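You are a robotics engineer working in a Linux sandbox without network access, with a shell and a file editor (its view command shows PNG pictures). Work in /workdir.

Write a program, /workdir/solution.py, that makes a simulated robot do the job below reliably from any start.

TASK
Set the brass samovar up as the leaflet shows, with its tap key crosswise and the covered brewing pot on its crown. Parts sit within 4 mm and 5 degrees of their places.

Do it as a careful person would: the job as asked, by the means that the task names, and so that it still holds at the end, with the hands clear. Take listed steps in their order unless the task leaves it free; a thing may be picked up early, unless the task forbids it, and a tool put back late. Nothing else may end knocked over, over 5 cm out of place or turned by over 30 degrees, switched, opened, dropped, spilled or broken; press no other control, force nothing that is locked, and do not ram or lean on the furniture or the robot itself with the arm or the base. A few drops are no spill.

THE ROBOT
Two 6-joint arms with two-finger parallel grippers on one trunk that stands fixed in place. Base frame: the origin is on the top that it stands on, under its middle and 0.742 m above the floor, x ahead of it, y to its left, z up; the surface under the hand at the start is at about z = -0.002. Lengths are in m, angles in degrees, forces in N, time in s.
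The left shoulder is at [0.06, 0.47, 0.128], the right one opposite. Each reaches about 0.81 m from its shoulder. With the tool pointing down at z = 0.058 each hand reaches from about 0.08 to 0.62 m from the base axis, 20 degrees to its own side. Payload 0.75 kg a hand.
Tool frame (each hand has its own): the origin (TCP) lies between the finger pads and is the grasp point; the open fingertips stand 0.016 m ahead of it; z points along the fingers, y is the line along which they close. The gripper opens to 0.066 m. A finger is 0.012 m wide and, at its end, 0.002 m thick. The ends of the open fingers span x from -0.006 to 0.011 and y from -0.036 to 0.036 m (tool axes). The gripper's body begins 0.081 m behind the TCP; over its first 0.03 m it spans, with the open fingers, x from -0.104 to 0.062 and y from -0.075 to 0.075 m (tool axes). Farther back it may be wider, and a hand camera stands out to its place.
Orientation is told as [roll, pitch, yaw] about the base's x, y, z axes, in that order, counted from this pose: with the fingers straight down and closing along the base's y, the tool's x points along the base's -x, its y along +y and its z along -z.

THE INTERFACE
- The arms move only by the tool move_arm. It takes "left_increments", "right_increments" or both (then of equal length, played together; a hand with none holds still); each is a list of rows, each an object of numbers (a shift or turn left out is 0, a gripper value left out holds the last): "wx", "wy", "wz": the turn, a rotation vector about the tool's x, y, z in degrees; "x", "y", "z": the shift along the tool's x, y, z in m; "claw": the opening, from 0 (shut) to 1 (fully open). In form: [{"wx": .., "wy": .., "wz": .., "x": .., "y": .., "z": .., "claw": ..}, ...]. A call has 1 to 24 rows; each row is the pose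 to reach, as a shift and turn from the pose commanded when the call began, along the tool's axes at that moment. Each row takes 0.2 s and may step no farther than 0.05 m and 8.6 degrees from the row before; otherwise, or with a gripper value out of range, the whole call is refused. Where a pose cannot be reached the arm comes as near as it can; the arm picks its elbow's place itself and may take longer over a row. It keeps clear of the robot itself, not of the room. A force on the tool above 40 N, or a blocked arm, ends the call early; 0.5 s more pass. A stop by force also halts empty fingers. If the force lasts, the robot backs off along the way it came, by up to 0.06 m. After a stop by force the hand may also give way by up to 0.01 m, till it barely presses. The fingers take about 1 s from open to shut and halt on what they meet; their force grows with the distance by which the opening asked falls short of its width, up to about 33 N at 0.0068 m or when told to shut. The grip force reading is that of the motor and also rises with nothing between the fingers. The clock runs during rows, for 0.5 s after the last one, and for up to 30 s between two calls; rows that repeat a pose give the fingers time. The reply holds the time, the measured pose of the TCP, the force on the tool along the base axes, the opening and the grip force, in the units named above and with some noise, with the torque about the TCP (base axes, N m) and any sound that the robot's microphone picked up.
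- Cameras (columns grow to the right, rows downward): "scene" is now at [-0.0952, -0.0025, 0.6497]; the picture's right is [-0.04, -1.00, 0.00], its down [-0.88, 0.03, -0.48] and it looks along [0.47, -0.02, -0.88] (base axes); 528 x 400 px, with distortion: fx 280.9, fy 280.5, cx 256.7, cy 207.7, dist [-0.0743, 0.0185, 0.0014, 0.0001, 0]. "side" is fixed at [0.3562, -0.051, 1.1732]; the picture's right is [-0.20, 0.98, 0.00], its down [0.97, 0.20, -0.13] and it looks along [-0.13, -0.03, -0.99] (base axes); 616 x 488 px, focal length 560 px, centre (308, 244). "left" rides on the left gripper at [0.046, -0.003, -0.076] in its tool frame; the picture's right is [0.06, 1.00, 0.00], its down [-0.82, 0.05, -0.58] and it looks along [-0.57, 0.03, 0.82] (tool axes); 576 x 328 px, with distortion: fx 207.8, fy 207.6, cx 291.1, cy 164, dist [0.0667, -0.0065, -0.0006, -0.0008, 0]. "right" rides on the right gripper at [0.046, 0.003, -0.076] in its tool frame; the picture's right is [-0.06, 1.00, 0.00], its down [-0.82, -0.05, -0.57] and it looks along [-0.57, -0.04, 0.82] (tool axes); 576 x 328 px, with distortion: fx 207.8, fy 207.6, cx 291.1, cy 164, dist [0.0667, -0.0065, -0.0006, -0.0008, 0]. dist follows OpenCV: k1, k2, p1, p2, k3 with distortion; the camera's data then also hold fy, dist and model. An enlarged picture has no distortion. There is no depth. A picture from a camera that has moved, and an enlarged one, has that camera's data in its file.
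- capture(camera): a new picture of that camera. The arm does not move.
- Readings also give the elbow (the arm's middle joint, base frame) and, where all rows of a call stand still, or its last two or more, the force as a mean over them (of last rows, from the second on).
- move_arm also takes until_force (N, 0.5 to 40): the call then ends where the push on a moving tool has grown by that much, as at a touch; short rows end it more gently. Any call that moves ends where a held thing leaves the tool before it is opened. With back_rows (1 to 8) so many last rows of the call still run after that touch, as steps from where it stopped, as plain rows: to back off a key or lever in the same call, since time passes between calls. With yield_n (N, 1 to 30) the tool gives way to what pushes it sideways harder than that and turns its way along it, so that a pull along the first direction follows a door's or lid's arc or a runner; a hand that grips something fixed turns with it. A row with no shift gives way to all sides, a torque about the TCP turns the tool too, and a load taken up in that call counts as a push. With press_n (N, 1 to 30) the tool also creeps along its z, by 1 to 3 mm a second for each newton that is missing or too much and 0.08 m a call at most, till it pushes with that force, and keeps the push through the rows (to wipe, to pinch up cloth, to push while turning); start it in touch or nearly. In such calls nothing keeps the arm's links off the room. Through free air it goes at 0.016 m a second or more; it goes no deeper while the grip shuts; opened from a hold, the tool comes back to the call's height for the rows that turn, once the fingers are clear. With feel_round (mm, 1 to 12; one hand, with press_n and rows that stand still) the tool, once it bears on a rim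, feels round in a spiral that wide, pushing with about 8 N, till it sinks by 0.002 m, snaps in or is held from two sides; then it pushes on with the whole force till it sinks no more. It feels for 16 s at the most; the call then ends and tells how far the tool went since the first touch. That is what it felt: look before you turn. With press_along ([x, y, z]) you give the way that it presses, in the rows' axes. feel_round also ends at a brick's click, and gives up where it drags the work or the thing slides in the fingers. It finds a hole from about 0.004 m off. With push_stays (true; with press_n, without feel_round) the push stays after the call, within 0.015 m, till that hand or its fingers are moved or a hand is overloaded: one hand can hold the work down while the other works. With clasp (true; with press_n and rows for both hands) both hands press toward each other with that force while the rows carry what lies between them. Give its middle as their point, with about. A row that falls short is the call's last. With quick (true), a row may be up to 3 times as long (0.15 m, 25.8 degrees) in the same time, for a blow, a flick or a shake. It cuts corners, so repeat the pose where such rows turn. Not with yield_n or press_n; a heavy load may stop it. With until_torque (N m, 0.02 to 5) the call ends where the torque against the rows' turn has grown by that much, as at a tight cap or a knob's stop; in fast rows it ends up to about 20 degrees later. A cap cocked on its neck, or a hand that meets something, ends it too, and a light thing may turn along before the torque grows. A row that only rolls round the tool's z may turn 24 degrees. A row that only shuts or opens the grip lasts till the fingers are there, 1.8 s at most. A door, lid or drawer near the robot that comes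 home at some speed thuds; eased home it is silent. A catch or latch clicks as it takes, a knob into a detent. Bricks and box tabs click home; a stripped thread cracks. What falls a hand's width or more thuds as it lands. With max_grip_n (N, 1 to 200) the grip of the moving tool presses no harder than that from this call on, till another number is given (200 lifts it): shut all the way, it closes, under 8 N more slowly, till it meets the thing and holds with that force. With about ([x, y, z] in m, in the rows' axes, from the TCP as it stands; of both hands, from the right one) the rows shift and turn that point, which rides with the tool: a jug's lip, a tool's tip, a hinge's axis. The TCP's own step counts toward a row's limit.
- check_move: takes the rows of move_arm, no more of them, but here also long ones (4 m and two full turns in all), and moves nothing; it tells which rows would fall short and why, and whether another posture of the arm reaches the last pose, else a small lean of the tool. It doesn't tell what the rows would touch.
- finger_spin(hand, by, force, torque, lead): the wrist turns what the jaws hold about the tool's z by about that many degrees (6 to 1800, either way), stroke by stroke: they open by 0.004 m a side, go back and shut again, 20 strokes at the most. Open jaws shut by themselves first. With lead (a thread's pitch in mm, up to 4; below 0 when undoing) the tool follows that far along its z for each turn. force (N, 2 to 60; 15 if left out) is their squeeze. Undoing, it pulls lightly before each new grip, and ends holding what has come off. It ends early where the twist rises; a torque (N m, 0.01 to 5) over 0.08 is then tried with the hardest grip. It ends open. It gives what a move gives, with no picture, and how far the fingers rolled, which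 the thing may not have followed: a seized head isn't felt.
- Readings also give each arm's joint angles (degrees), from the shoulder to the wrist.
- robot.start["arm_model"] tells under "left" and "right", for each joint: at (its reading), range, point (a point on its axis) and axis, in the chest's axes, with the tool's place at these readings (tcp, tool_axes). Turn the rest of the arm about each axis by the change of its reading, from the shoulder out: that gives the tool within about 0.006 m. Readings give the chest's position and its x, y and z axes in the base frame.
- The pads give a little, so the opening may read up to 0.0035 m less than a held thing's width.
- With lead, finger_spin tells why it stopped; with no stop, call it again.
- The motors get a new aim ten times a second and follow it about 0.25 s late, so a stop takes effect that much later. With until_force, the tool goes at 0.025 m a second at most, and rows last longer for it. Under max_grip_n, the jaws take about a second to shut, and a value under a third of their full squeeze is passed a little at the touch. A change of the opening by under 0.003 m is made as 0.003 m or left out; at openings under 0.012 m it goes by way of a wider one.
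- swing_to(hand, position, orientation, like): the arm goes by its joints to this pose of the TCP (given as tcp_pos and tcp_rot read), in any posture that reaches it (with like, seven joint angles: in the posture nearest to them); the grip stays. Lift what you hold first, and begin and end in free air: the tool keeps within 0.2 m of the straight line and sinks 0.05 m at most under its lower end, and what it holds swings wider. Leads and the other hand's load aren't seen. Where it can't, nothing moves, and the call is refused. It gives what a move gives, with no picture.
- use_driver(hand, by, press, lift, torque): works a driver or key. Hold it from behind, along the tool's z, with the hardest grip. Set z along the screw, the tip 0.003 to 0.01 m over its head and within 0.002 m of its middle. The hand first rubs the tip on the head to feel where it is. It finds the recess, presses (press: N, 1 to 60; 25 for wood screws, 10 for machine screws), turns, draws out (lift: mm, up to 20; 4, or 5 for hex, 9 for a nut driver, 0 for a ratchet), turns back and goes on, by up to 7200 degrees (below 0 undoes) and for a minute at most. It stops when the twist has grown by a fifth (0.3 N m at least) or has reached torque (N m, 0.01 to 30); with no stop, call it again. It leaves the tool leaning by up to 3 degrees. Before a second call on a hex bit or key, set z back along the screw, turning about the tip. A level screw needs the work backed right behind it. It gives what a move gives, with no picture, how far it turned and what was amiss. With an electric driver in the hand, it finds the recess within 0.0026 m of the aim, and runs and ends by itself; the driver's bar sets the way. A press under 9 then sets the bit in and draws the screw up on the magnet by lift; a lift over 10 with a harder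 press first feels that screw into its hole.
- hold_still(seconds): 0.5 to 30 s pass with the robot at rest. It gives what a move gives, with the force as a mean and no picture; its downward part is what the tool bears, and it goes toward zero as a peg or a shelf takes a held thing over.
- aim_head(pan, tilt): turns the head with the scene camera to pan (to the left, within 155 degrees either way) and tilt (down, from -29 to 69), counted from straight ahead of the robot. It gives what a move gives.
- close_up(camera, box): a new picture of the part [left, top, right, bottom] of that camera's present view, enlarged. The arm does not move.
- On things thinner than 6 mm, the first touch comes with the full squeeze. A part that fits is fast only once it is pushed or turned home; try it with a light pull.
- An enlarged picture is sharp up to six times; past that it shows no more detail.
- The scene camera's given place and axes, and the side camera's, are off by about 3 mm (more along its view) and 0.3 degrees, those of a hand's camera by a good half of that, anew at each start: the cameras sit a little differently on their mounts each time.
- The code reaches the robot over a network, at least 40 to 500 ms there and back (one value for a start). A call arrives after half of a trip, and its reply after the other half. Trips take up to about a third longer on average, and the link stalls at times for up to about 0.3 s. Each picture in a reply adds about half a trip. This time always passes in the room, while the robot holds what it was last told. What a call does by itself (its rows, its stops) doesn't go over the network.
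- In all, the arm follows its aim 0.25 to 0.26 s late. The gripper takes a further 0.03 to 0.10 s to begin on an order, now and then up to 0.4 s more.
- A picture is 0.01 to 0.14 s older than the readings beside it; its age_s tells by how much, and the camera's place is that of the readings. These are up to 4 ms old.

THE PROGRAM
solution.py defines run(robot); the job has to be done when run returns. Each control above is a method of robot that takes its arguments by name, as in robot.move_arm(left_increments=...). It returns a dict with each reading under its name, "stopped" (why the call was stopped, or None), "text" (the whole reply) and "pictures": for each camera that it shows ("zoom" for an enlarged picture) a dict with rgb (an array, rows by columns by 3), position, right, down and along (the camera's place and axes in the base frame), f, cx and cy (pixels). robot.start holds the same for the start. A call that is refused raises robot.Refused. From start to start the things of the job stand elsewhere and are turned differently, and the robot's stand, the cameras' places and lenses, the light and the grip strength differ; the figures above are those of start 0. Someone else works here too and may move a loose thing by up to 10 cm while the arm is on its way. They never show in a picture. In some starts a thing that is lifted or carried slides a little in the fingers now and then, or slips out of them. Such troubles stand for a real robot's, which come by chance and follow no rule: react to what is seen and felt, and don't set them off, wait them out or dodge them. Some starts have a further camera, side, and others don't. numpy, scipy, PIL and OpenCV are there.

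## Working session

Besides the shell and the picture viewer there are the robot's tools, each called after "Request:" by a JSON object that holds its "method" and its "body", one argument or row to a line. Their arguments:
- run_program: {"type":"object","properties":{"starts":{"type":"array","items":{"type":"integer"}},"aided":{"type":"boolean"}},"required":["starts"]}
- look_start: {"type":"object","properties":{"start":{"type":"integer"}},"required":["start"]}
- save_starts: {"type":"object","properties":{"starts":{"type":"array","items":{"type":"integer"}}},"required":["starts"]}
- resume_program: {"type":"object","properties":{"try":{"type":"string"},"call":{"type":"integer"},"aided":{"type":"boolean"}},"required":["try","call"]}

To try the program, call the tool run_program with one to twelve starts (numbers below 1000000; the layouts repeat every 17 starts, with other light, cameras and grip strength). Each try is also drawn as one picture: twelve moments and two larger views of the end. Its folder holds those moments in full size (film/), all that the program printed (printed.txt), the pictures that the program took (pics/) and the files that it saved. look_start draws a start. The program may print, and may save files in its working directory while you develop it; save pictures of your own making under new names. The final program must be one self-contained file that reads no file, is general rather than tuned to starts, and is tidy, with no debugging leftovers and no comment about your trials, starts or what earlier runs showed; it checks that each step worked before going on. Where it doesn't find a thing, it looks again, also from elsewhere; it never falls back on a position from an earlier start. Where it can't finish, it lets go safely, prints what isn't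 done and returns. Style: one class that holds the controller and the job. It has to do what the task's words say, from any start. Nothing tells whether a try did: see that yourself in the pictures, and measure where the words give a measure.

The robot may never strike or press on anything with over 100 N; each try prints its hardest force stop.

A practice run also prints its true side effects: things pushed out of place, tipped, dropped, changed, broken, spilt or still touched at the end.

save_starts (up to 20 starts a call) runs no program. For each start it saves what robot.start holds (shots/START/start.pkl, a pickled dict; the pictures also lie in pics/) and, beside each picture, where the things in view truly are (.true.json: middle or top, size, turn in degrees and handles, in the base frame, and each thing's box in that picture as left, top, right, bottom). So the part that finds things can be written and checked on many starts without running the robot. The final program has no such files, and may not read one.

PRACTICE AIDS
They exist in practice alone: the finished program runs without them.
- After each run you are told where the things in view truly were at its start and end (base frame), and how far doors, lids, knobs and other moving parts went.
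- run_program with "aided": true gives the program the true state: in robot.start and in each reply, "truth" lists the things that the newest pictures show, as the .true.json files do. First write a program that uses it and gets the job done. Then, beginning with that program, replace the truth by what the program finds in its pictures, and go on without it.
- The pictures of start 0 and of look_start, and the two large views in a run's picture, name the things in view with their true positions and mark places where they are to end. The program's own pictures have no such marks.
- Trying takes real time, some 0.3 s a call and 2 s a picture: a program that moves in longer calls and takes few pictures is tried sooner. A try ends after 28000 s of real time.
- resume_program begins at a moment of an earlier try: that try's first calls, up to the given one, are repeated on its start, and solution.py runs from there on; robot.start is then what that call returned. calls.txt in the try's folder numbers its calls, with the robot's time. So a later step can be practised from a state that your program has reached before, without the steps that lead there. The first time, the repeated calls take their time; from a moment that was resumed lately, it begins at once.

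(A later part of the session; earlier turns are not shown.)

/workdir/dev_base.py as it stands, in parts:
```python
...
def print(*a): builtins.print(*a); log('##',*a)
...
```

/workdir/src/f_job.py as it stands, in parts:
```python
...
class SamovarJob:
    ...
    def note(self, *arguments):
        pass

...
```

```bash
cd /workdir && sed -n 1230,1700p solution.py
```

```text
        return min(costs) < np.inf

    # ------------------------------------------------------------ finding

    def confirm(self, name, enough=1):
        """Looks for the thing about its supposed pose. If it is gone, it counts as missing."""
        shown, missed = self.look(name, enough=enough)
        if len(missed) > len(shown):
            self.lose(name)

    def lose(self, name):
        self.missing[name] = [self.middle(name)]
        if name != "samovar":
            del self.anchors[name], self.holders[name]

    def check(self, name):
        """Gives up the step under way if the thing is no longer where it was."""
        before = self.corners(name)
        self.confirm(name)
        if name in self.missing or np.linalg.norm(self.corners(name) - before, axis=1).max() > 0.015:
            raise RuntimeError(f"the {name} is no longer where it was")

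    def others(self, name):
        """The screens but for the thing and what sits on it."""
        return self.screens(without=[name, *[part for part in PARTS if self.holders.get(part) == name]])

    def examine(self, camera, name, T, spot, thorough):
        """Takes a close look at a sighting and keeps the attitude that suits all cameras best, if it is the thing."""
        points = corners_of(SHAPES[name], T, self.size(name))
        within = 0.015 + 0.15 * SHAPES[name].radius * MM
        views = [self.picture(camera, points + within * unit(points - points.mean(0)))]
        views[0].screens = self.others(name)
        poses = distinct(sightings(views[0], name, self.size(name), [spot], attitudes(name), within, 50))
        if thorough and name in PARTS:
            poses += distinct(leanings(views[0], name, self.size(), spot, within))
        known = deepcopy((self.state, self.covariance, self.anchors, self.holders))

        def trial(S):
            self.state, self.covariance, self.anchors, self.holders = deepcopy(known)
            errors = spread(10, 10, upright=name not in PARTS)
            errors[2] = 0.006 * (name != "samovar")
            self.suppose(name, S, errors)
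            matches = [max(self.observe(view, name), 0) for view in views]
            shares = [self.share_in_view(view, name) for view in views]
            return np.dot(matches, shares) / max(sum(shares), 0.45)

        matches = [trial(S) for S in poses]
        if max(matches, default=0) > 0.7:
            trial(poses[np.argmax(matches)])
            views += [self.close_up(other, name) for other in self.viewers(name) if other != camera]
            if trial(max((S for S, match in zip(poses, matches) if match > max(matches) - 0.12), key=trial)) > 0.38:
                self.check_turn(name, views)
                return True
        self.state, self.covariance, self.anchors, self.holders = known
        return False

    def scan(self, camera, name, patches, thorough):
        """Seeks the thing on the patches of the table that lie about those points. Gives whether it is there."""
        form, found = SHAPES[name], []
        level, margin = self.table() + BOARD / 2 * (name != "samovar"), 0.05 if form.radius < 100 else 0.2
        for x, y, _ in patches:
            middle, label = np.array([x, y, level]), (camera, x, y, margin)
            spots = square(middle, 0.135, 4)
            if label not in self.kept_views:
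                if camera == "scene":
                    self.turn_head(middle)
                view = self.posed(self.lenses[camera], camera)
                if len(unscreened(view, spots + margin * Z, self.others(name))) < 2:
                    continue
                frame = np.vstack([square(middle, 0.18 + margin), square(middle + margin * Z, 0.18)])
                self.kept_views[label] = self.picture(camera, frame)
            view = masked(self.kept_views[label], self.others(name), level + 0.3 * margin)
            found += sightings(view, name, self.size(name), spots, attitudes(name), 0.06, 30)
        tried = []
        for score, T in sorted(found, key=lambda sighting: -sighting[0]):
            spot = np.r_[carry(T, form.middle * self.size(name) * MM)[:2], level]
            new = all(np.linalg.norm(spot - other) > 0.04 for other in tried)
            in_foot = name != "samovar" and np.linalg.norm(spot - self.where("samovar")[:3, 3]) < 0.055
            if score > 0.06 and len(tried) < 3 and new and not in_foot:
                tried.append(spot)
                self.turn_head(carry(T, form.middle * MM))
                if self.examine(camera, name, T, spot, thorough):
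                    return True
        return False

    def scan_seat(self, name):
        """Seeks the part about its seat, onto which it may have fallen. Gives whether it is there."""
        self.suppose(name, self.place(name), spread(3, 5) * [1, 1, 1, 1, 1, 7], holder="samovar")
        shown, missed = self.look(name, enough=len(CAMERAS))
        if len(shown) < 2 + len(missed):
            del self.anchors[name], self.holders[name]
        return name in self.anchors

    def searches(self, name, thorough):
        """Yields for one search after another whether it has found the thing.

        They go from its seat and where it was to the whole table, and last hold a hand's camera over each patch.
        """
        near, cameras = self.missing[name], sorted(self.lenses, key=CAMERAS.index)
        if name in PARTS and (thorough or any(np.hypot(*(spot - self.place(name)[:3, 3])[:2]) < 0.07 for spot in near)):
            yield self.scan_seat(name)
        yield from (self.scan(camera, name, near, thorough) for camera in cameras)
        self.park(*HANDS)
        yield from (self.scan(camera, name, PATCHES, thorough) for camera in cameras)
        for patch, hand in product([*near, *PATCHES], HANDS) if thorough else ():
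            if self.hover(hand, patch):
                yield self.scan(hand, name, [patch], thorough)
                yield self.scan("scene", name, near or [self.arms[hand].shoulder + 0.25 * X], thorough)
                self.park(hand)

    def locate(self, name, needed=True):
        """Sees the thing where it was, or else finds it anew."""
        if name in self.anchors and name not in self.missing:
            self.confirm(name, enough=1 + needed)
        if name in self.missing:
            if any(self.searches(name, thorough=needed)):
                del self.missing[name]
            elif needed:
                raise LookupError(f"the {name} is nowhere to be seen")
            elif name not in PARTS:
                del self.missing[name]

    # ------------------------------------------------------------ planning

    def lifted(self, name, T, poses):
        """Where the tool goes from those poses to free the part that is at T: up, or back and up if it lies."""
        if T[2, 2] < 0.7:
            return raised(backed(poses, 0.04), 0.012)
        return raised(poses, HOVER + PARTS[name].entry * MM * (np.linalg.norm(gap(T, self.seat(name))[:3]) < 0.04))

    def efforts(self, name, T, turning):
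        """What it takes to be at the part's grasps, behind them and above them, when it is at T.

        The costs go by the part's further turn about its axis (if turning), the hand, and the grasp's heading and tilt.
        """
        options, count = grasps(name, round(self.size(), 2)), len(HEADINGS)
        poses, costs = grasp_poses(name, T, self.size()), np.full((count, len(HANDS), *options.costs.shape), np.inf)
        pivoting = 20 * options.shallow * (poses[..., :3, 1] @ np.cross(T[:3, 2], Z)) ** 2
        poses = np.array([poses, backed(poses, 0.03), backed(poses, STAND_OFF), self.lifted(name, T, poses)])
        for h, (hand, arm) in enumerate(self.arms.items()):
            postures = joints_for(arm, poses)
            strains = np.where(np.ptp(postures, axis=0).max(-1) < 50 * DEG, strain(arm, postures).sum(0) / 2, np.inf)
            room = self.room(hand, without=(name,))

            @lru_cache(None)
            def effort(i, j, opening):
                total = strains[i, j] + pivoting[i, j]
                for q in postures[:, i, j]:
                    total += crowding(self.clearance(hand, q, opening, room)) / 2 if total < np.inf else 0
                return total

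            for step, (i, j) in product(range(count if turning else 1), np.argwhere(np.isfinite(options.costs))):
                costs[step, h, i, j] = options.costs[i, j] + effort((i + step) % count, j, options.openings[i, j])
        return costs

    def plan(self, name, aside):
        """Chooses the hand and the grasp, and where the part goes next: to its seat or to a spot, and with what turn.

        If no one grasp serves both here and at the seat, the part is first put where it can be grasped anew.
        """
        part, holder = PARTS[name], self.holders[name]
        seat = self.efforts(name, self.seat(name), turning=True)
        seat[:, :, grasps(name, round(self.size(), 2)).low] = np.inf
        right = np.arange(len(HEADINGS)) % (len(HEADINGS) // part.turns) == 0
        if holder in HANDS:
            here = np.full(seat.shape[1:], np.inf)
            here[(HANDS.index(holder), *self.present_grasp(name))] = 0
        else:
            here = self.efforts(name, self.where(name), turning=False)[0] + self.misgivings[name]

        def best_way(spot, there):
            onward = np.minimum((there + seat[right].min(0)).min((1, 2, 3)) + 3, np.inf if spot is None else 100)
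            costs = here + there + np.where(right & (spot is None), 0, onward)[:, None, None, None]
            step, hand, *grasp = np.unravel_index(costs.argmin(), costs.shape)
            return costs.min(), HANDS[hand], tuple(grasp), spot, HEADINGS[step]

        ways = [best_way(None, seat + (np.inf if aside else 0))]
        spots = self.free_spots(name)
        while min(way[0] for way in ways) > here.min() + 14 + 0.3 * len(ways):
            if (spot := next(spots, None)) is None:
                break
            ways.append(best_way(spot, self.efforts(name, spot, turning=spot[2, 2] > 0.99 or part.turns > 2)))
        cost, *way = min(ways, key=lambda way: way[0])
        if cost == np.inf:
            raise RuntimeError(f"no hand can move the {name}")
        return way

    def present_grasp(self, name):
        """The grasp that is most like the way in which the part now lies in the fingers."""
        options, T = grasps(name, round(self.size(), 2)), inverse(self.where(name)) @ self.where(self.holders[name])
        unlike = (((options.poses - T) * [1, 1, 1, 30]) ** 2).sum((2, 3))
        return np.unravel_index(np.where(np.isfinite(options.costs), unlike, np.inf).argmin(), unlike.shape)

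    def bare_places(self, name):
        """Yields points about which the table or a board is seen to be bare and level, the roomiest first."""
        radius = SHAPES[name].radius * MM + 0.02
        places = square(np.array([0.28, 0, self.table()]), 0.36, 25)
        places = places[abs(places[:, 0] - 0.28) < 0.2]
        things = np.vstack([corners_of(*screen) for screen in self.screens((), [name])])
        room = KDTree(things[things[:, 2] < 0.25, :2]).query(places[:, :2])[0]
        disc = square(np.zeros(3), radius, 15)
        disc = 0.65 * disc[np.linalg.norm(disc, axis=1) <= radius]
        while room.max() > radius:
            place = places[room.argmax()]
            self.turn_head(place)
            cameras = [camera for camera, view in self.lenses.items()
                       if len(unscreened(self.posed(view, camera), place + disc, view.screens)) == len(disc)]
            bare = False
            for camera in sorted(cameras, key=CAMERAS.index)[:1]:
                view = self.picture(camera, place + 1.5 * disc)
                bare, wooden = surface(view, project(view, place + disc))
                if bare:
                    yield place + wooden * BOARD * Z
            room[np.linalg.norm(places - place, axis=1) < (0.12 if bare else 0.04)] = 0

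    def free_spots(self, name):
        """Yields poses in which the part can be put down.

        They are upright, and tilted too unless it stands upright now. Last, a held part may go down as it hangs.
        """
        held, R, places = self.holders[name] in HANDS, self.where(name)[:3, :3], []
        tilts = PARTS[name].lies if held or R[2, 2] < 0.7 else []
        turns = [np.eye(3)] + [about(2, yaw) @ turn(X * tilt * DEG) for yaw, tilt in product(HEADINGS[::3], tilts)]
        for place in self.bare_places(name):
            places.append(place)
            yield from (resting(name, attitude, place, self.size()) for attitude in turns)
        for place, yaw in product(places, HEADINGS[::3]) if held else ():
            yield resting(name, about(2, yaw) @ R, place, self.size())

    # ------------------------------------------------------------ handling

    def holds(self, hand, name):
        widths = np.array(PARTS[name].grips)[:, 1] * self.size()
        return ((self.opening(hand) > 0.75 * widths - 2.5) & (self.opening(hand) < 1.15 * widths + 4)).any()

    def watch(self, hand, name, errors, enough=2):
        """Sees that the hand still has the part, and how it lies in the fingers. Gives whether it shows."""
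        near = np.linalg.norm(self.where(name)[:3, 3] - self.seat(name)[:3, 3]) < 0.12
        below = [thing for thing in dict.fromkeys((PARTS[name].on, "samovar")) if near and thing in self.anchors]
        if not self.holds(hand, name):
            raise RuntimeError(f"the {name} has left the fingers")
        for wider in (errors, spread(10, 25), errors):
            self.widen(name, wider)
            shown, missed = self.look(name, *below, first=hand, enough=enough)
            if len(shown) >= max(len(missed), 1):
                return True
        return False

    def sight(self, hand, name):
        """Makes sure that the samovar has stayed, and that the hand's own camera shows the part where it is due."""
        before = self.middle(name)
        self.check("samovar")
        if self.observe(self.close_up(hand, name), name, widely=True) <= 0:
            self.check(name)
            self.widen(hand + " arm", JOINT_ERRORS / 2)
            if self.observe(self.close_up(hand, name), name, widely=True) <= 0:
                raise RuntimeError(f"the {hand} hand's camera does not show the {name}")
        if np.linalg.norm(self.middle(name) - before) > 0.015:
            raise RuntimeError(f"the {name} is no longer where it was")

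    def pick(self, hand, name, grasp):
        def aim(back):
            return backed(grasp_poses(name, self.where(name), self.size())[grasp], back)

        alike = HANDS.index(hand), grasp[0], slice(max(grasp[1] - 1, 0), grasp[1] + 2)
        self.misgivings[name][alike] = 2 * self.misgivings[name][alike] + 2
        self.travel(hand, aim(STAND_OFF), watched=["samovar", name])
        self.sight(hand, name)
        self.ways_out[hand] = aim(STAND_OFF)
        self.grip(hand, grasps(name, round(self.size(), 2)).openings[grasp])
        self.glide(hand, aim(0.03))
        self.sight(hand, name)
        self.trim(hand, aim(0.03), 0.0015)
        above = 0.005 * (self.where(name)[2, 2] < 0.7)
        self.glide(hand, raised(aim(0), above), pace=0.006)
        self.trim(hand, raised(aim(0), above), 0.0015)
        if above:
            self.glide(hand, aim(0), pace=0.002)
        if np.linalg.norm(gap(aim(0), self.where(hand))[:3]) > 0.006:
            raise RuntimeError(f"the {hand} hand does not get to the {name}")
        self.grip(hand, 0)
        if not self.holds(hand, name):
            raise RuntimeError(f"the {hand} hand has missed the {name}")
        self.suppose(name, self.where(name), spread(2, 3), holder=hand)
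        self.ways_out[hand] = self.lifted(name, self.where(name), self.where(hand))
        self.misgivings[name][:] = 0
        self.glide(hand, self.ways_out[hand], pace=0.008)
        del self.ways_out[hand]
        self.watch(hand, name, spread(1, 2))

    def lower(self, hand, depth):
        """Lowers the hand till something bears it: lightly at that depth, more firmly before. Gives the way lost."""
        start, asked, lost = self.where(hand)[2, 3], 0.0, 0.0
        while lost < (0.002 if asked - lost > depth - 0.002 else PRESS) and asked < depth + 2 * PRESS:
            step = float(np.clip(depth + 0.003 - asked, 0.003, 0.013))
            self.glide(hand, raised(self.where(hand), -step), pace=0.003)
            asked += step
            lost = asked - (start - self.where(hand)[2, 3])
        return lost

    def put(self, hand, name, spot, turn_by):
        """Puts the part down with that turn, on the spot or else on its seat, and lets go of it."""
        entry = PARTS[name].entry * self.size() * MM if spot is None else 0.01
        bearers = list(dict.fromkeys(("samovar", PARTS[name].on))) if spot is None else []

        def goal():
            return (self.seat(name) if spot is None else spot) @ pose(about(2, turn_by))

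        def aim(height):
            return raised(goal(), height) @ inverse(self.where(name)) @ self.where(hand)

        def see(errors, enough=2):
            for thing in bearers[:1]:
                self.check(thing)
            if not self.watch(hand, name, errors, enough) and spot is None:
                raise RuntimeError(f"the {name} does not show in the {hand} hand")

        self.travel(hand, aim(entry + HOVER), watched=["samovar"])
        see(spread(1.5, 3), enough=3)
        if np.linalg.norm(gap(goal(), self.where(name))[3:]) > 15 * DEG:
            raise RuntimeError(f"the {name} has turned in the fingers")
        self.ways_out[hand] = aim(entry + HOVER)
        self.glide(hand, aim(entry + 0.016))
        see(spread(0.5, 1))
        self.glide(hand, aim(entry + 0.005), pace=0.004)
        see(spread(0.3, 0.5))
        self.trim(hand, aim(entry + 0.004), 0.0009)
        lost = self.lower(hand, (self.where(name) - goal())[2, 3])
        self.jostled(*bearers)
        see(spread(1.5, 3))
        error = gap(goal(), self.where(name))
        if spot is None and (abs(error[2]) > 0.003 or np.hypot(*error[3:5]) > 5 * DEG):
            raise RuntimeError(f"the {name} does not go down to its seat")
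        if lost > 0.005:
            self.glide(hand, raised(self.where(hand), lost - 0.003), past_friction=False)
        self.suppose(name, self.where(name), spread(2.5, 3), holder="samovar" if spot is None else None)
        self.ways_out[hand] = backed(self.where(hand), STAND_OFF)
        self.get_clear()
        self.jostled(*bearers)
        self.look(name, *reversed(bearers), first=hand, enough=2)

    def jostled(self, *names):
        for name in names:
            self.widen(name, spread(0.6, 0.5, upright=name == "samovar"))

    def get_clear(self):
        """Notes what the hands have lost, and takes them out of the work the way they came, the empty ones open."""
        for hand in HANDS:
            if name := self.held(hand):
                self.grip(hand, 0)
                if not self.holds(hand, name):
                    self.lose(name)
            if hand in self.ways_out:
                way_out = self.ways_out.pop(hand)
                if not self.held(hand):
                    self.grip(hand, min(self.opening(hand) + 19, OPEN))
                self.glide(hand, way_out, pace=0.008)

    # ------------------------------------------------------------ the whole

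    def sits(self, name):
        """Whether the part was seen in its place. The demand eases towards the task's own as it is seated anew."""
        if self.holders.get(name) != "samovar" or np.diag(self.covariance)[SLOTS[name]][:3].min() > (2 * MM) ** 2:
            return False
        length, turn_by = self.misfit(name)
        ease = np.clip((self.seatings[name] - 2) / 2, 0, 1)
        return length < np.interp(ease, (0, 1), (PARTS[name].slack, 3.6)) * MM and turn_by < (3 + 1.5 * ease) * DEG

    def review(self):
        """Looks at the parts on the samovar in their order. Gives the first part that does not sit in its place.

        The pot hides the crown, and shows by its own place that the crown is still under it.
        """
        self.check("samovar")
        for name in PARTS:
            covered = name == "crown" and self.holders.get("pot") == "samovar"
            for enough in (0 if covered else 2, len(CAMERAS)):
                if enough and self.holders.get(name) == "samovar":
                    self.confirm(name, enough)
                if self.sits(name):
                    break
            else:
                return name
            self.seatings[name] = 4
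        return None

    def step(self, stuck):
        """Moves one part onward, or aside if it is in the way or its hand is stuck. Gives whether there was any."""
        held = next(filter(None, map(self.held, HANDS)), None)
        self.locate("samovar")
        self.park(*[hand for hand in HANDS if not self.held(hand)])
        for thing in THINGS[1:]:
            if not self.holders.get(thing):
                self.locate(thing, needed=False)
        if (due := self.review()) is None:
            return False
        later = list(PARTS)[list(PARTS).index(due):]
        name = held or [due, *[part for part in later if due != "key" and self.holders.get(part) == "samovar"]][-1]
        if not self.holders.get(name):
            self.locate(name)
        if self.sits(due):
            return True
        hand, grasp, spot, turn_by = self.plan(name, aside=name != due or bool(held and stuck))
        if not held:
            self.pick(hand, name, grasp)
        self.put(hand, name, spot, turn_by)
        self.seatings[name] = self.seatings[name] + 1 if spot is None else 0
        return True

    def forget(self):
        """Doubts what is known of the arms and of the things on the table, so that all of it is found anew."""
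        for hand in HANDS:
            self.widen(hand + " arm", JOINT_ERRORS / 2)
        for name in [name for name in self.anchors if not self.holders[name]]:
            self.lose(name)

    def finish(self):
        """Puts down what a hand still holds, and takes both hands away from the work."""
        self.get_clear()
        for name in filter(None, map(self.held, HANDS)):
            hand, _, spot, turn_by = self.plan(name, aside=True)
            self.put(hand, name, spot, turn_by)
        self.park(*HANDS)

    def run(self):
        """Does the job. After four setbacks in a row or a vain search it looks for everything anew, twice at most."""
        self.calibrate()
        setbacks = 0
        for _ in range(60):
            try:
                self.get_clear()
                if setbacks > 11 or not self.step(stuck=setbacks > 2):
                    break
                setbacks = 0
            except (LookupError, RuntimeError, self.robot.Refused) as setback:
                print(f"Setback: {setback}.")
                setbacks += 4 - setbacks % 4 if isinstance(setback, LookupError) else 1
                if setbacks % 4 == 0:
                    self.forget()
        for _ in range(3):
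            try:
                self.finish()
                break
            except (RuntimeError, self.robot.Refused) as setback:
                print(f"The hands are not clear: {setback}.")
        undone = [name for name in PARTS if not self.sits(name)]
        print(f"Not in place: {', '.join(undone)}." if undone else "The samovar is set up.")


def run(robot):
    SamovarJob(robot).run()
```

Request:
{"method": "run_program", "body": {
  "starts": [300,301,302,303,304,305]
}}

```text
start 300: the program ran to its end; ended at 733 s after 388 calls; force stops 0; side effects: none; picture: runs/034_start300/film.png
truly, at the start (base frame, m): brass charcoal samovar middle [0.346, -0.102, 0.115], turned -106.0 degrees; brass tap key middle [0.246, 0.135, 0.025], turned 81.0 degrees; samovar ring lid middle [0.532, 0.11, 0.021], turned 166.0 degrees; samovar crown middle [0.029, -0.173, 0.017], turned -61.0 degrees; small brewing pot middle [0.367, -0.382, 0.039], turned 172.0 degrees; brewing pot cover middle [0.139, -0.278, 0.01], turned 99.0 degrees; teapot board middle [0.309, -0.41, -0.001], turned -94.0 degrees; samovar leaflet middle [0.569, -0.42, 0.127], turned -97.0 degrees; samovar lid board middle [0.406, 0.192, 0.012], turned -105.0 degrees
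truly, at the end (base frame, m): brass charcoal samovar middle [0.346, -0.102, 0.115], turned -106.0 degrees; brass tap key middle [0.257, -0.077, 0.098], turned 74.0 degrees; samovar ring lid middle [0.367, -0.109, 0.199], turned 74.0 degrees; samovar crown middle [0.368, -0.109, 0.239], turned -76.0 degrees; small brewing pot middle [0.368, -0.109, 0.289], turned -106.0 degrees; brewing pot cover middle [0.369, -0.109, 0.333], turned -141.0 degrees; teapot board middle [0.309, -0.41, -0.001], turned -94.0 degrees; samovar leaflet middle [0.569, -0.42, 0.127], turned -97.0 degrees
The samovar is set up.

start 301: the program ran to its end; ended at 710 s after 365 calls; force stops 0; side effects: none; picture: runs/034_start301/film.png
truly, at the start (base frame, m): brass charcoal samovar middle [0.27, 0.139, 0.108], turned -85.0 degrees; brass tap key middle [0.245, 0.309, 0.033], turned -16.0 degrees; samovar ring lid middle [0.471, 0.319, 0.019], turned -93.0 degrees; samovar crown middle [0.297, -0.091, 0.021], turned -105.0 degrees; small brewing pot middle [0.246, -0.248, 0.038], turned 1.0 degrees; brewing pot cover middle [0.429, -0.023, 0.01], turned -140.0 degrees; samovar lid board middle [0.329, 0.395, 0.012], turned -85.0 degrees; teapot board middle [0.343, -0.203, 0.0], turned -93.0 degrees
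truly, at the end (base frame, m): brass charcoal samovar middle [0.27, 0.139, 0.108], turned -85.0 degrees; brass tap key middle [0.184, 0.131, 0.092], turned 95.0 degrees; samovar ring lid middle [0.292, 0.141, 0.187], turned 95.0 degrees; samovar crown middle [0.292, 0.142, 0.225], turned -144.0 degrees; small brewing pot middle [0.292, 0.14, 0.272], turned -85.0 degrees; brewing pot cover middle [0.291, 0.14, 0.313], turned -42.0 degrees; samovar lid board middle [0.329, 0.395, 0.012], turned -85.0 degrees; teapot board middle [0.343, -0.203, 0.0], turned -93.0 degrees
The samovar is set up.

start 302: the program ran to its end; ended at 686 s after 348 calls; force stops 0; side effects: none; picture: runs/034_start302/film.png
truly, at the start (base frame, m): brass charcoal samovar middle [0.315, 0.036, 0.104], turned -85.0 degrees; brass tap key middle [0.266, 0.204, 0.025], turned -122.0 degrees; samovar ring lid middle [0.401, 0.381, 0.023], turned 50.0 degrees; samovar crown middle [0.082, -0.177, 0.017], turned -36.0 degrees; small brewing pot middle [0.434, -0.374, 0.033], turned 122.0 degrees; brewing pot cover middle [0.297, -0.121, 0.012], turned 158.0 degrees; teapot board middle [0.367, -0.275, 0.002], turned -81.0 degrees; samovar lid board middle [0.329, 0.352, 0.013], turned -78.0 degrees; samovar leaflet middle [0.624, -0.214, 0.13], turned -88.0 degrees
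truly, at the end (base frame, m): brass charcoal samovar middle [0.315, 0.036, 0.104], turned -85.0 degrees; brass tap key middle [0.235, 0.03, 0.089], turned -85.0 degrees; samovar ring lid middle [0.337, 0.038, 0.178], turned 94.0 degrees; samovar crown middle [0.335, 0.037, 0.213], turned -135.0 degrees; small brewing pot middle [0.335, 0.038, 0.257], turned -87.0 degrees; brewing pot cover middle [0.336, 0.038, 0.296], turned 84.0 degrees; samovar lid board middle [0.329, 0.352, 0.013], turned -78.0 degrees; teapot board middle [0.367, -0.275, 0.002], turned -81.0 degrees
The samovar is set up.

start 303: the program ran to its end; ended at 686 s after 402 calls; force stops 0; side effects: none; picture: runs/034_start303/film.png
truly, at the start (base frame, m): brass charcoal samovar middle [0.331, 0.032, 0.108], turned -99.0 degrees; brass tap key middle [0.214, 0.33, 0.026], turned 66.0 degrees; samovar ring lid middle [0.471, 0.29, 0.025], turned 179.0 degrees; samovar crown middle [0.309, -0.42, 0.027], turned 38.0 degrees; small brewing pot middle [0.396, -0.256, 0.039], turned 176.0 degrees; brewing pot cover middle [0.318, -0.142, 0.012], turned 96.0 degrees; samovar lid board middle [0.401, 0.3, 0.014], turned -101.0 degrees; teapot board middle [0.341, -0.325, 0.002], turned -79.0 degrees; samovar leaflet middle [0.59, -0.332, 0.131], turned -92.0 degrees
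truly, at the end (base frame, m): brass charcoal samovar middle [0.331, 0.032, 0.108], turned -99.0 degrees; brass tap key middle [0.248, 0.046, 0.092], turned -100.0 degrees; samovar ring lid middle [0.352, 0.028, 0.184], turned 81.0 degrees; samovar crown middle [0.351, 0.029, 0.22], turned -62.0 degrees; small brewing pot middle [0.352, 0.028, 0.266], turned -98.0 degrees; brewing pot cover middle [0.351, 0.028, 0.305], turned 89.0 degrees; teapot board middle [0.341, -0.325, 0.002], turned -79.0 degrees; samovar lid board middle [0.401, 0.3, 0.014], turned -101.0 degrees; samovar leaflet middle [0.59, -0.332, 0.131], turned -92.0 degrees
Setback: the left arm was stopped (stopped in row 5 (left hand): the held thing left the tool; the commanded pose is now the measured one).
The samovar is set up.

start 304: the program ran to its end; ended at 924 s after 421 calls; force stops 0; side effects: none; picture: runs/034_start304/film.png
truly, at the start (base frame, m): brass charcoal samovar middle [0.282, 0.123, 0.103], turned -104.0 degrees; brass tap key middle [0.353, 0.483, 0.03], turned -36.0 degrees; samovar ring lid middle [0.356, 0.34, 0.02], turned -12.0 degrees; samovar crown middle [0.191, -0.172, 0.022], turned -62.0 degrees; small brewing pot middle [0.384, -0.205, 0.034], turned -174.0 degrees; brewing pot cover middle [0.373, -0.078, 0.017], turned 116.0 degrees; teapot board middle [0.314, -0.17, -0.002], turned -72.0 degrees; samovar lid board middle [0.319, 0.422, 0.01], turned -103.0 degrees; samovar leaflet middle [0.571, -0.177, 0.127], turned -89.0 degrees
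truly, at the end (base frame, m): brass charcoal samovar middle [0.282, 0.123, 0.103], turned -104.0 degrees; brass tap key middle [0.202, 0.143, 0.087], turned 76.0 degrees; samovar ring lid middle [0.303, 0.117, 0.178], turned 76.0 degrees; samovar crown middle [0.303, 0.118, 0.214], turned -44.0 degrees; small brewing pot middle [0.302, 0.116, 0.259], turned -103.0 degrees; brewing pot cover middle [0.302, 0.118, 0.299], turned 12.0 degrees; samovar lid board middle [0.319, 0.422, 0.01], turned -103.0 degrees; teapot board middle [0.314, -0.17, -0.002], turned -72.0 degrees
Setback: the left arm was stopped (stopped in row 5 (left hand): the held thing left the tool; the commanded pose is now the measured one).
Setback: the left arm was stopped (stopped in row 1 (left hand): the held thing left the tool; the commanded pose is now the measured one).
The samovar is set up.

start 305: the program ran to its end; ended at 1093 s after 516 calls; force stops 0; side effects: none; picture: runs/034_start305/film.png
truly, at the start (base frame, m): brass charcoal samovar middle [0.334, 0.009, 0.099], turned -114.0 degrees; brass tap key middle [0.25, 0.251, 0.021], turned -109.0 degrees; samovar ring lid middle [0.472, 0.23, 0.019], turned -107.0 degrees; samovar crown middle [0.193, -0.162, 0.022], turned 3.0 degrees; small brewing pot middle [0.329, -0.263, 0.033], turned 163.0 degrees; brewing pot cover middle [0.163, 0.016, 0.008], turned 70.0 degrees; teapot board middle [0.257, -0.269, -0.002], turned -108.0 degrees; samovar leaflet middle [0.542, -0.276, 0.126], turned -95.0 degrees; samovar lid board middle [0.422, 0.284, 0.009], turned -92.0 degrees
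truly, at the end (base frame, m): brass charcoal samovar middle [0.255, 0.004, 0.099], turned -116.0 degrees; brass tap key middle [0.183, 0.04, 0.084], turned 65.0 degrees; samovar ring lid middle [0.274, -0.005, 0.173], turned -116.0 degrees; samovar crown middle [0.273, -0.004, 0.208], turned 138.0 degrees; small brewing pot middle [0.274, -0.005, 0.252], turned -116.0 degrees; brewing pot cover middle [0.275, -0.003, 0.29], turned 119.0 degrees; teapot board middle [0.257, -0.269, -0.002], turned -108.0 degrees; samovar lid board middle [0.422, 0.284, 0.009], turned -92.0 degrees; samovar leaflet middle [0.542, -0.276, 0.126], turned -95.0 degrees
Setback: the right arm was stopped (stopped in row 19 (right hand): the held thing left the tool; the commanded pose is now the measured one).
Setback: the right arm was stopped (stopped in row 1 (right hand): the held thing left the tool; the commanded pose is now the measured one).
Setback: no hand can move the cover.
Setback: no hand can move the cover.
Setback: no hand can move the cover.
Setback: no hand can move the cover.
The samovar is set up.
```

Request:
{"method": "run_program", "body": {
  "starts": [306,307,308,309,310,311]
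}}

```text
start 306: the program ran to its end; ended at 833 s after 380 calls; force stops 0; side effects: none; picture: runs/035_start306/film.png
truly, at the start (base frame, m): brass charcoal samovar middle [0.213, 0.026, 0.117], turned -92.0 degrees; brass tap key middle [0.203, 0.272, 0.038], turned -163.0 degrees; samovar ring lid middle [0.369, 0.289, 0.027], turned 109.0 degrees; samovar crown middle [0.068, -0.247, 0.024], turned 35.0 degrees; small brewing pot middle [0.246, -0.332, 0.041], turned 136.0 degrees; brewing pot cover middle [0.337, -0.159, 0.014], turned 65.0 degrees; samovar lid board middle [0.292, 0.306, 0.015], turned -120.0 degrees; teapot board middle [0.217, -0.281, 0.002], turned -114.0 degrees; samovar leaflet middle [0.479, -0.339, 0.13], turned -97.0 degrees
truly, at the end (base frame, m): brass charcoal samovar middle [0.213, 0.026, 0.117], turned -92.0 degrees; brass tap key middle [0.121, 0.03, 0.1], turned -92.0 degrees; samovar ring lid middle [0.235, 0.024, 0.2], turned 88.0 degrees; samovar crown middle [0.236, 0.025, 0.24], turned -108.0 degrees; small brewing pot middle [0.236, 0.024, 0.289], turned -92.0 degrees; brewing pot cover middle [0.235, 0.025, 0.333], turned 22.0 degrees; samovar leaflet middle [0.479, -0.339, 0.13], turned -97.0 degrees; samovar lid board middle [0.292, 0.306, 0.015], turned -120.0 degrees; teapot board middle [0.217, -0.281, 0.002], turned -114.0 degrees
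Setback: the lid does not go down to its seat.
The samovar is set up.

start 307: the program ran to its end; ended at 688 s after 372 calls; force stops 0; side effects: none; picture: runs/035_start307/film.png
truly, at the start (base frame, m): brass charcoal samovar middle [0.311, 0.08, 0.101], turned -91.0 degrees; brass tap key middle [0.167, 0.134, 0.021], turned 147.0 degrees; samovar ring lid middle [0.346, 0.284, 0.02], turned -164.0 degrees; samovar crown middle [0.393, -0.107, 0.02], turned 112.0 degrees; small brewing pot middle [0.411, -0.292, 0.034], turned -9.0 degrees; brewing pot cover middle [0.246, -0.327, 0.014], turned 97.0 degrees; teapot board middle [0.335, -0.219, -0.002], turned -87.0 degrees; samovar lid board middle [0.298, 0.358, 0.009], turned -72.0 degrees; samovar leaflet middle [0.598, -0.165, 0.126], turned -87.0 degrees
truly, at the end (base frame, m): brass charcoal samovar middle [0.311, 0.08, 0.101], turned -91.0 degrees; brass tap key middle [0.229, 0.081, 0.086], turned 89.0 degrees; samovar ring lid middle [0.331, 0.081, 0.175], turned 89.0 degrees; samovar crown middle [0.332, 0.079, 0.211], turned 117.0 degrees; small brewing pot middle [0.332, 0.078, 0.255], turned -91.0 degrees; brewing pot cover middle [0.331, 0.08, 0.294], turned -143.0 degrees; samovar lid board middle [0.298, 0.358, 0.009], turned -72.0 degrees; teapot board middle [0.335, -0.219, -0.002], turned -87.0 degrees
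Setback: the crown is no longer where it was.
The samovar is set up.

start 308: the program ran to its end; ended at 618 s after 345 calls; force stops 0; side effects: none; picture: runs/035_start308/film.png
truly, at the start (base frame, m): brass charcoal samovar middle [0.336, -0.067, 0.106], turned -105.0 degrees; brass tap key middle [0.271, 0.216, 0.03], turned -74.0 degrees; samovar ring lid middle [0.407, 0.296, 0.019], turned -177.0 degrees; samovar crown middle [0.162, -0.092, 0.012], turned 176.0 degrees; small brewing pot middle [0.259, -0.415, 0.034], turned 75.0 degrees; brewing pot cover middle [0.266, -0.259, 0.015], turned -131.0 degrees; teapot board middle [0.236, -0.322, -0.005], turned -111.0 degrees; samovar lid board middle [0.366, 0.23, 0.008], turned -124.0 degrees; samovar leaflet middle [0.507, -0.442, 0.124], turned -97.0 degrees
truly, at the end (base frame, m): brass charcoal samovar middle [0.336, -0.067, 0.106], turned -105.0 degrees; brass tap key middle [0.252, -0.043, 0.089], turned -104.0 degrees; samovar ring lid middle [0.358, -0.073, 0.185], turned -105.0 degrees; samovar crown middle [0.356, -0.072, 0.224], turned -108.0 degrees; small brewing pot middle [0.357, -0.074, 0.271], turned -106.0 degrees; brewing pot cover middle [0.357, -0.072, 0.313], turned -178.0 degrees; teapot board middle [0.236, -0.322, -0.005], turned -111.0 degrees; samovar leaflet middle [0.507, -0.442, 0.124], turned -97.0 degrees; samovar lid board middle [0.366, 0.23, 0.008], turned -124.0 degrees
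The samovar is set up.

start 309: the program ran to its end; ended at 768 s after 453 calls; force stops 0; side effects: none; picture: runs/035_start309/film.png
truly, at the start (base frame, m): brass charcoal samovar middle [0.328, 0.148, 0.102], turned -86.0 degrees; brass tap key middle [0.157, 0.255, 0.02], turned 50.0 degrees; samovar ring lid middle [0.403, 0.523, 0.017], turned 119.0 degrees; samovar crown middle [0.183, 0.049, 0.012], turned 144.0 degrees; small brewing pot middle [0.377, -0.083, 0.033], turned -128.0 degrees; brewing pot cover middle [0.308, -0.301, 0.007], turned -96.0 degrees; samovar lid board middle [0.318, 0.46, 0.008], turned -102.0 degrees
truly, at the end (base frame, m): brass charcoal samovar middle [0.328, 0.148, 0.102], turned -86.0 degrees; brass tap key middle [0.245, 0.141, 0.086], turned -85.0 degrees; samovar ring lid middle [0.349, 0.15, 0.178], turned -87.0 degrees; samovar crown middle [0.349, 0.15, 0.214], turned -30.0 degrees; small brewing pot middle [0.35, 0.149, 0.26], turned -86.0 degrees; brewing pot cover middle [0.35, 0.15, 0.3], turned 98.0 degrees; samovar lid board middle [0.318, 0.46, 0.008], turned -102.0 degrees
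The samovar is set up.

start 310: the program ran to its end; ended at 712 s after 419 calls; force stops 0; side effects: none; picture: runs/035_start310/film.png
truly, at the start (base frame, m): brass charcoal samovar middle [0.329, -0.065, 0.101], turned -53.0 degrees; brass tap key middle [0.196, 0.235, 0.028], turned -119.0 degrees; samovar ring lid middle [0.401, 0.195, 0.014], turned -7.0 degrees; samovar crown middle [0.149, -0.248, 0.011], turned -121.0 degrees; small brewing pot middle [0.346, -0.491, 0.023], turned -158.0 degrees; brewing pot cover middle [0.354, -0.325, 0.015], turned 29.0 degrees; teapot board middle [0.408, -0.308, -0.004], turned -73.0 degrees; samovar lid board middle [0.256, 0.248, 0.007], turned -81.0 degrees; samovar leaflet middle [0.651, -0.277, 0.124], turned -79.0 degrees
truly, at the end (base frame, m): brass charcoal samovar middle [0.329, -0.065, 0.101], turned -53.0 degrees; brass tap key middle [0.262, -0.115, 0.085], turned 128.0 degrees; samovar ring lid middle [0.346, -0.052, 0.177], turned -53.0 degrees; samovar crown middle [0.345, -0.053, 0.214], turned 33.0 degrees; small brewing pot middle [0.346, -0.052, 0.259], turned -53.0 degrees; brewing pot cover middle [0.345, -0.051, 0.299], turned -86.0 degrees; samovar lid board middle [0.256, 0.248, 0.007], turned -81.0 degrees; teapot board middle [0.408, -0.308, -0.004], turned -73.0 degrees
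Setback: the right arm was stopped (stopped in row 16 (right hand): the held thing left the tool; the commanded pose is now the measured one).
Setback: the left arm was stopped (stopped in row 5 (left hand): the held thing left the tool; the commanded pose is now the measured one).
The samovar is set up.

start 311: the program ran to its end; ended at 614 s after 339 calls; force stops 0; side effects: none; picture: runs/035_start311/film.png
truly, at the start (base frame, m): brass charcoal samovar middle [0.358, -0.007, 0.101], turned -87.0 degrees; brass tap key middle [0.222, 0.085, 0.023], turned -152.0 degrees; samovar ring lid middle [0.15, 0.269, 0.014], turned -40.0 degrees; samovar crown middle [0.181, -0.174, 0.016], turned -147.0 degrees; small brewing pot middle [0.424, -0.372, 0.035], turned 70.0 degrees; brewing pot cover middle [0.263, -0.41, 0.015], turned -80.0 degrees; teapot board middle [0.344, -0.295, 0.001], turned -83.0 degrees; samovar lid board middle [0.368, 0.3, 0.012], turned -107.0 degrees; samovar leaflet middle [0.618, -0.329, 0.129], turned -93.0 degrees
truly, at the end (base frame, m): brass charcoal samovar middle [0.358, -0.007, 0.101], turned -87.0 degrees; brass tap key middle [0.278, -0.011, 0.086], turned -87.0 degrees; samovar ring lid middle [0.378, -0.006, 0.174], turned 93.0 degrees; samovar crown middle [0.378, -0.006, 0.209], turned 96.0 degrees; small brewing pot middle [0.377, -0.007, 0.253], turned -88.0 degrees; brewing pot cover middle [0.377, -0.006, 0.291], turned 132.0 degrees; teapot board middle [0.344, -0.295, 0.001], turned -83.0 degrees; samovar lid board middle [0.368, 0.3, 0.012], turned -107.0 degrees
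The samovar is set up.
```

```bash
cd /workdir && cat > tmp/meas.py <<'E'
import numpy as np
D={
300:[(.346,-.102,.115,-106),(.257,-.077,.098,74),(.367,-.109,.199,74),(.368,-.109,.239,0),(.368,-.109,.289,-106),(.369,-.109,.333,0)],
301:[(.27,.139,.108,-85),(.184,.131,.092,95),(.292,.141,.187,95),(.292,.142,.225,0),(.292,.14,.272,-85),(.291,.14,.313,0)],
302:[(.315,.036,.104,-85),(.235,.03,.089,-85),(.337,.038,.178,94),(.335,.037,.213,0),(.335,.038,.257,-87),(.336,.038,.296,0)],
303:[(.331,.032,.108,-99),(.248,.046,.092,-100),(.352,.028,.184,81),(.351,.029,.22,0),(.352,.028,.266,-98),(.351,.028,.305,0)],
304:[(.282,.123,.103,-104),(.202,.143,.087,76),(.303,.117,.178,76),(.303,.118,.214,0),(.302,.116,.259,-103),(.302,.118,.299,0)],
305:[(.255,.004,.099,-116),(.183,.04,.084,65),(.274,-.005,.173,-116),(.273,-.004,.208,0),(.274,-.005,.252,-116),(.275,-.003,.29,0)],
306:[(.213,.026,.117,-92),(.121,.03,.1,-92),(.235,.024,.2,88),(.236,.025,.24,0),(.236,.024,.289,-92),(.235,.025,.333,0)],
307:[(.311,.08,.101,-91),(.229,.081,.086,89),(.331,.081,.175,89),(.332,.079,.211,0),(.332,.078,.255,-91),(.331,.08,.294,0)],
308:[(.336,-.067,.106,-105),(.252,-.043,.089,-104),(.358,-.073,.185,-105),(.356,-.072,.224,0),(.357,-.074,.271,-106),(.357,-.072,.313,0)],
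309:[(.328,.148,.102,-86),(.245,.141,.086,-85),(.349,.15,.178,-87),(.349,.15,.214,0),(.35,.149,.26,-86),(.35,.15,.3,0)],
310:[(.329,-.065,.101,-53),(.262,-.115,.085,128),(.346,-.052,.177,-53),(.345,-.053,.214,0),(.346,-.052,.259,-53),(.345,-.051,.299,0)],
311:[(.358,-.007,.101,-87),(.278,-.011,.086,-87),(.378,-.006,.174,93),(.378,-.006,.209,0),(.377,-.007,.253,-88),(.377,-.006,.291,0)]}
mid=[113.1,97,191.5,229,276,317]
for s,r in D.items():
    r=np.array(r); size=(r[5,2]-r[0,2])*1e3/(mid[5]-mid[0]); a=np.radians(r[0,3]+90); u=np.array([np.cos(a),np.sin(a)])
    ax=r[0,:2]*1e3+22*size*u; out=[]
    for i,n in enumerate(['key','lid','crown','pot','cover'],1):
        p=np.r_[ax-(108*size*u if n=='key' else 0), r[0,2]*1e3+(mid[i]-mid[0])*size]
        per={'key':180,'lid':180,'pot':360}.get(n)
        t=abs((r[i,3]-r[0,3]+per/2)%per-per/2) if per else 0
        out.append(f"{n} {np.linalg.norm(r[i,:3]*1e3-p):.1f}mm/{t:.0f}d")
    print(s,f"size {size:.3f}",*out,sep='  ')
E
python tmp/meas.py; cp solution.py tmp/final_034.py; cat src/*.py | python -c "
import re,sys
s=sys.stdin.read().replace('    def note(self, *arguments):\n        pass\n\n','')
print('same as source:', re.sub(r'(?m)^ *self\.note\(.*\n','',s)==open('solution.py').read())"; grep -nE "open\(|truth|pickle|\.note\(|imwrite|time\.sleep" solution.py
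```

```text
300  size 1.069  key 0.7mm/0d  lid 1.7mm/0d  crown 0.8mm/0d  pot 0.8mm/0d  cover 0.6mm/0d
301  size 1.005  key 0.5mm/0d  lid 0.2mm/0d  crown 1.2mm/0d  pot 1.0mm/0d  cover 1.4mm/0d
302  size 0.942  key 1.3mm/0d  lid 1.4mm/1d  crown 1.0mm/0d  pot 0.8mm/2d  cover 0.4mm/0d
303  size 0.966  key 1.4mm/1d  lid 0.7mm/0d  crown 1.0mm/0d  pot 0.9mm/1d  cover 1.2mm/0d
304  size 0.961  key 0.6mm/0d  lid 1.1mm/0d  crown 0.6mm/0d  pot 2.0mm/1d  cover 0.5mm/0d
305  size 0.937  key 0.8mm/1d  lid 0.7mm/0d  crown 1.2mm/0d  pot 0.6mm/0d  cover 2.5mm/0d
306  size 1.059  key 1.3mm/0d  lid 1.8mm/0d  crown 0.4mm/0d  pot 1.3mm/0d  cover 1.3mm/0d
307  size 0.947  key 0.8mm/0d  lid 1.6mm/0d  crown 0.7mm/0d  pot 1.7mm/0d  cover 0.9mm/0d
308  size 1.015  key 1.6mm/1d  lid 0.8mm/0d  crown 1.8mm/0d  pot 1.4mm/1d  cover 1.0mm/0d
309  size 0.971  key 1.3mm/1d  lid 0.6mm/1d  crown 0.8mm/0d  pot 0.9mm/0d  cover 0.9mm/0d
310  size 0.971  key 0.5mm/1d  lid 0.2mm/0d  crown 1.4mm/0d  pot 0.2mm/0d  cover 1.6mm/0d
311  size 0.932  key 0.2mm/0d  lid 0.5mm/0d  crown 0.5mm/0d  pot 1.8mm/1d  cover 1.5mm/0d
same as source: True
```

View /workdir/runs/034_start305/film.png

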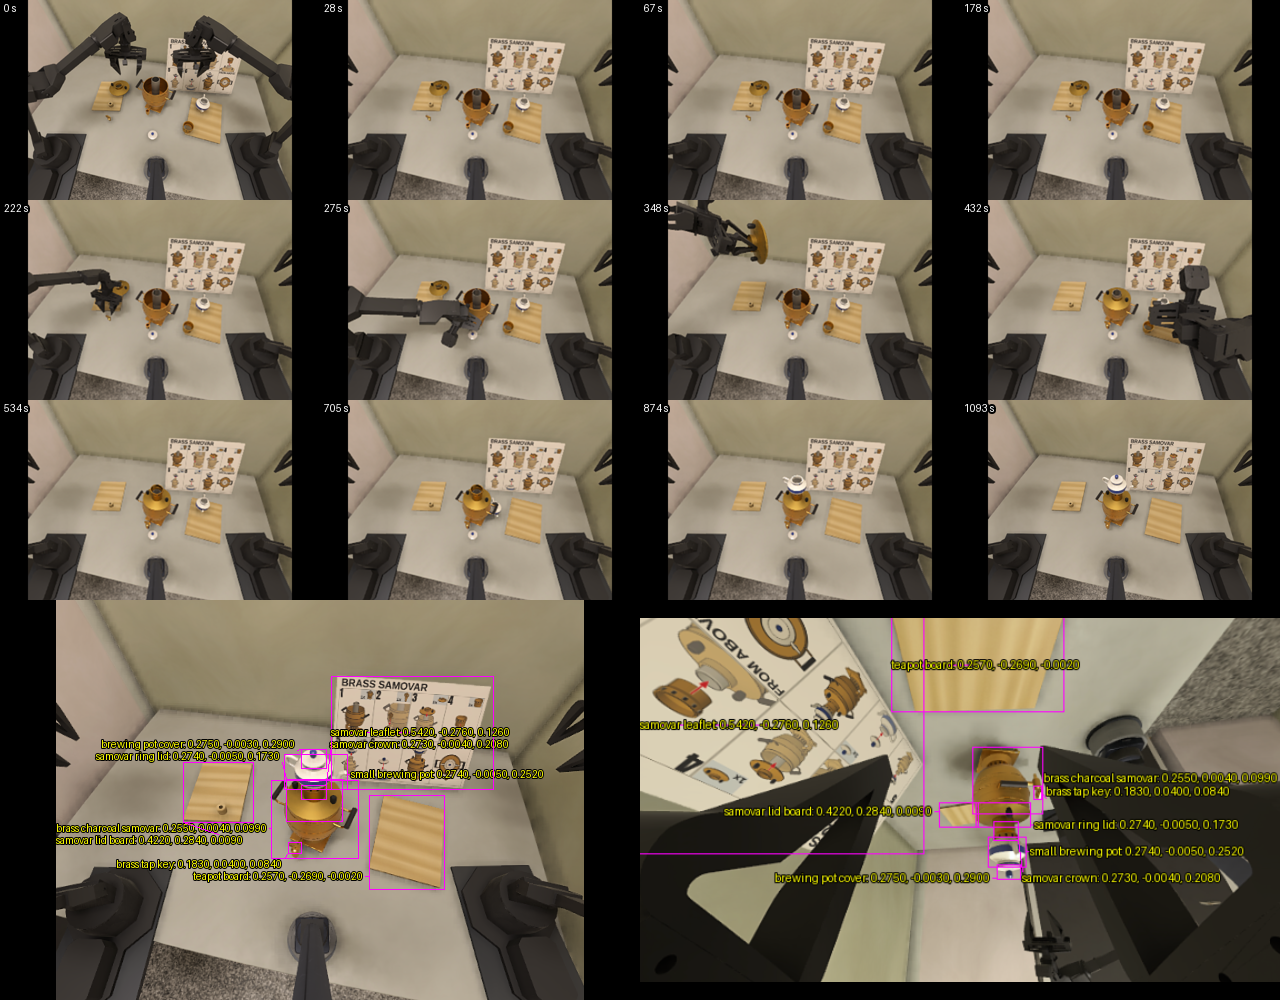

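View /workdir/runs/034_start304/film.png

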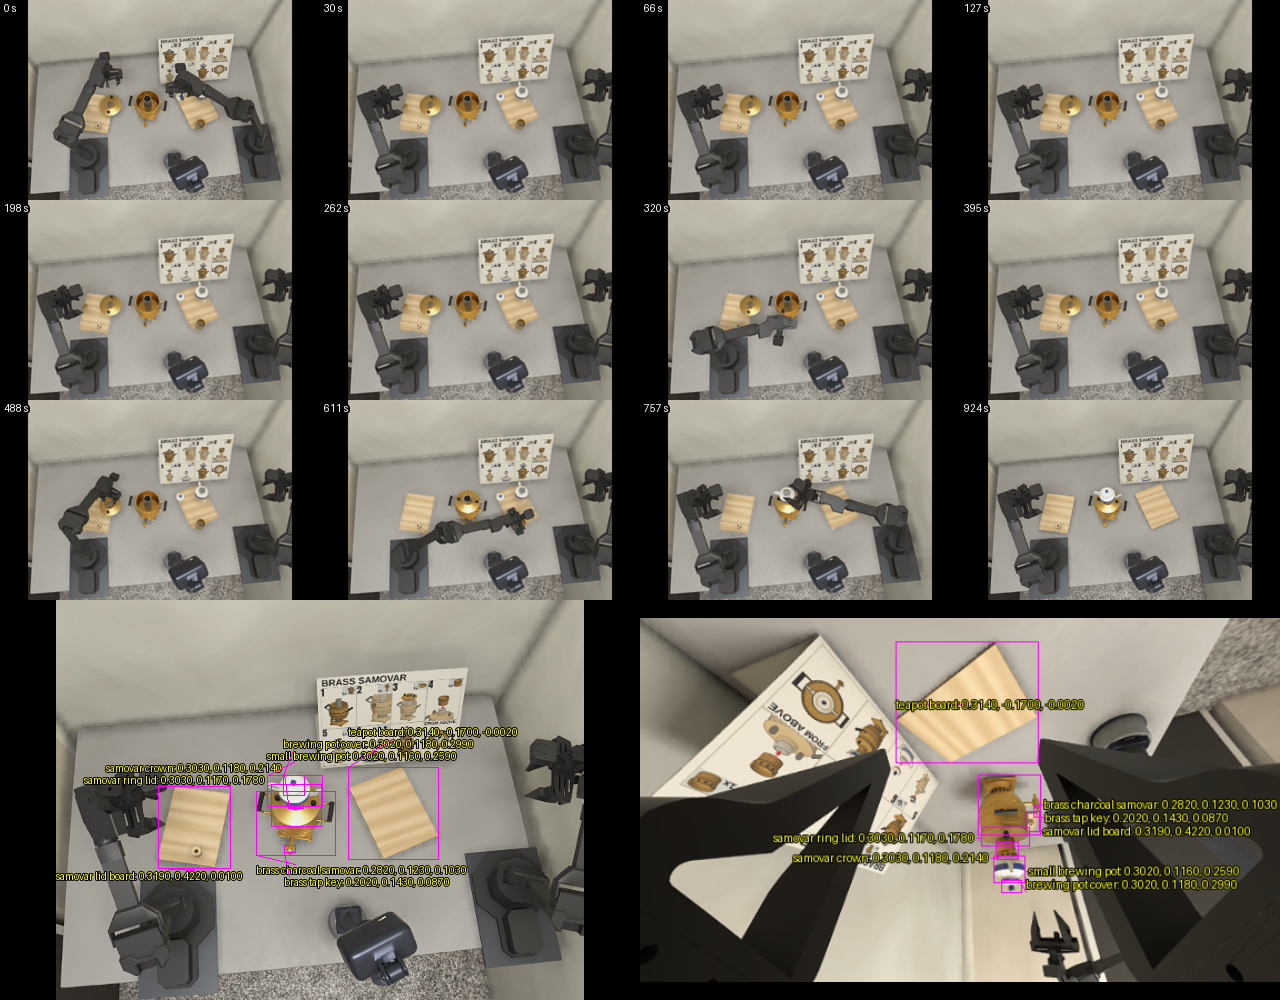

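```bash
cd /workdir && for d in runs/034_start30? runs/035_start3??; do echo "$d: slips $(grep -c 'left the tool' $d/printed.txt), setbacks $(grep -c Setback $d/printed.txt), thud lines $(grep -ci thud $d/calls.txt)"; done; head -5 runs/034_start305/calls.txt | cut -c1-200; grep -iE "thud|stopped|left the tool" runs/034_start30?/calls.txt runs/035_start3??/calls.txt | cut -c1-220 | head -20; python -c "import solution; print(callable(solution.run))"
```

```text
runs/034_start300: slips 0, setbacks 0, thud lines 0
runs/034_start301: slips 0, setbacks 0, thud lines 0
runs/034_start302: slips 0, setbacks 0, thud lines 0
runs/034_start303: slips 1, setbacks 1, thud lines 0
runs/034_start304: slips 2, setbacks 2, thud lines 0
runs/034_start305: slips 2, setbacks 6, thud lines 0
runs/035_start306: slips 0, setbacks 1, thud lines 0
runs/035_start307: slips 0, setbacks 1, thud lines 0
runs/035_start308: slips 0, setbacks 0, thud lines 0
runs/035_start309: slips 0, setbacks 0, thud lines 0
runs/035_start310: slips 2, setbacks 2, thud lines 0
runs/035_start311: slips 0, setbacks 0, thud lines 0
1 4.9 s move_arm
2 9.6 s move_arm
3 9.9 s close_up
4 11.8 s close_up
5 13.5 s close_up
True
```

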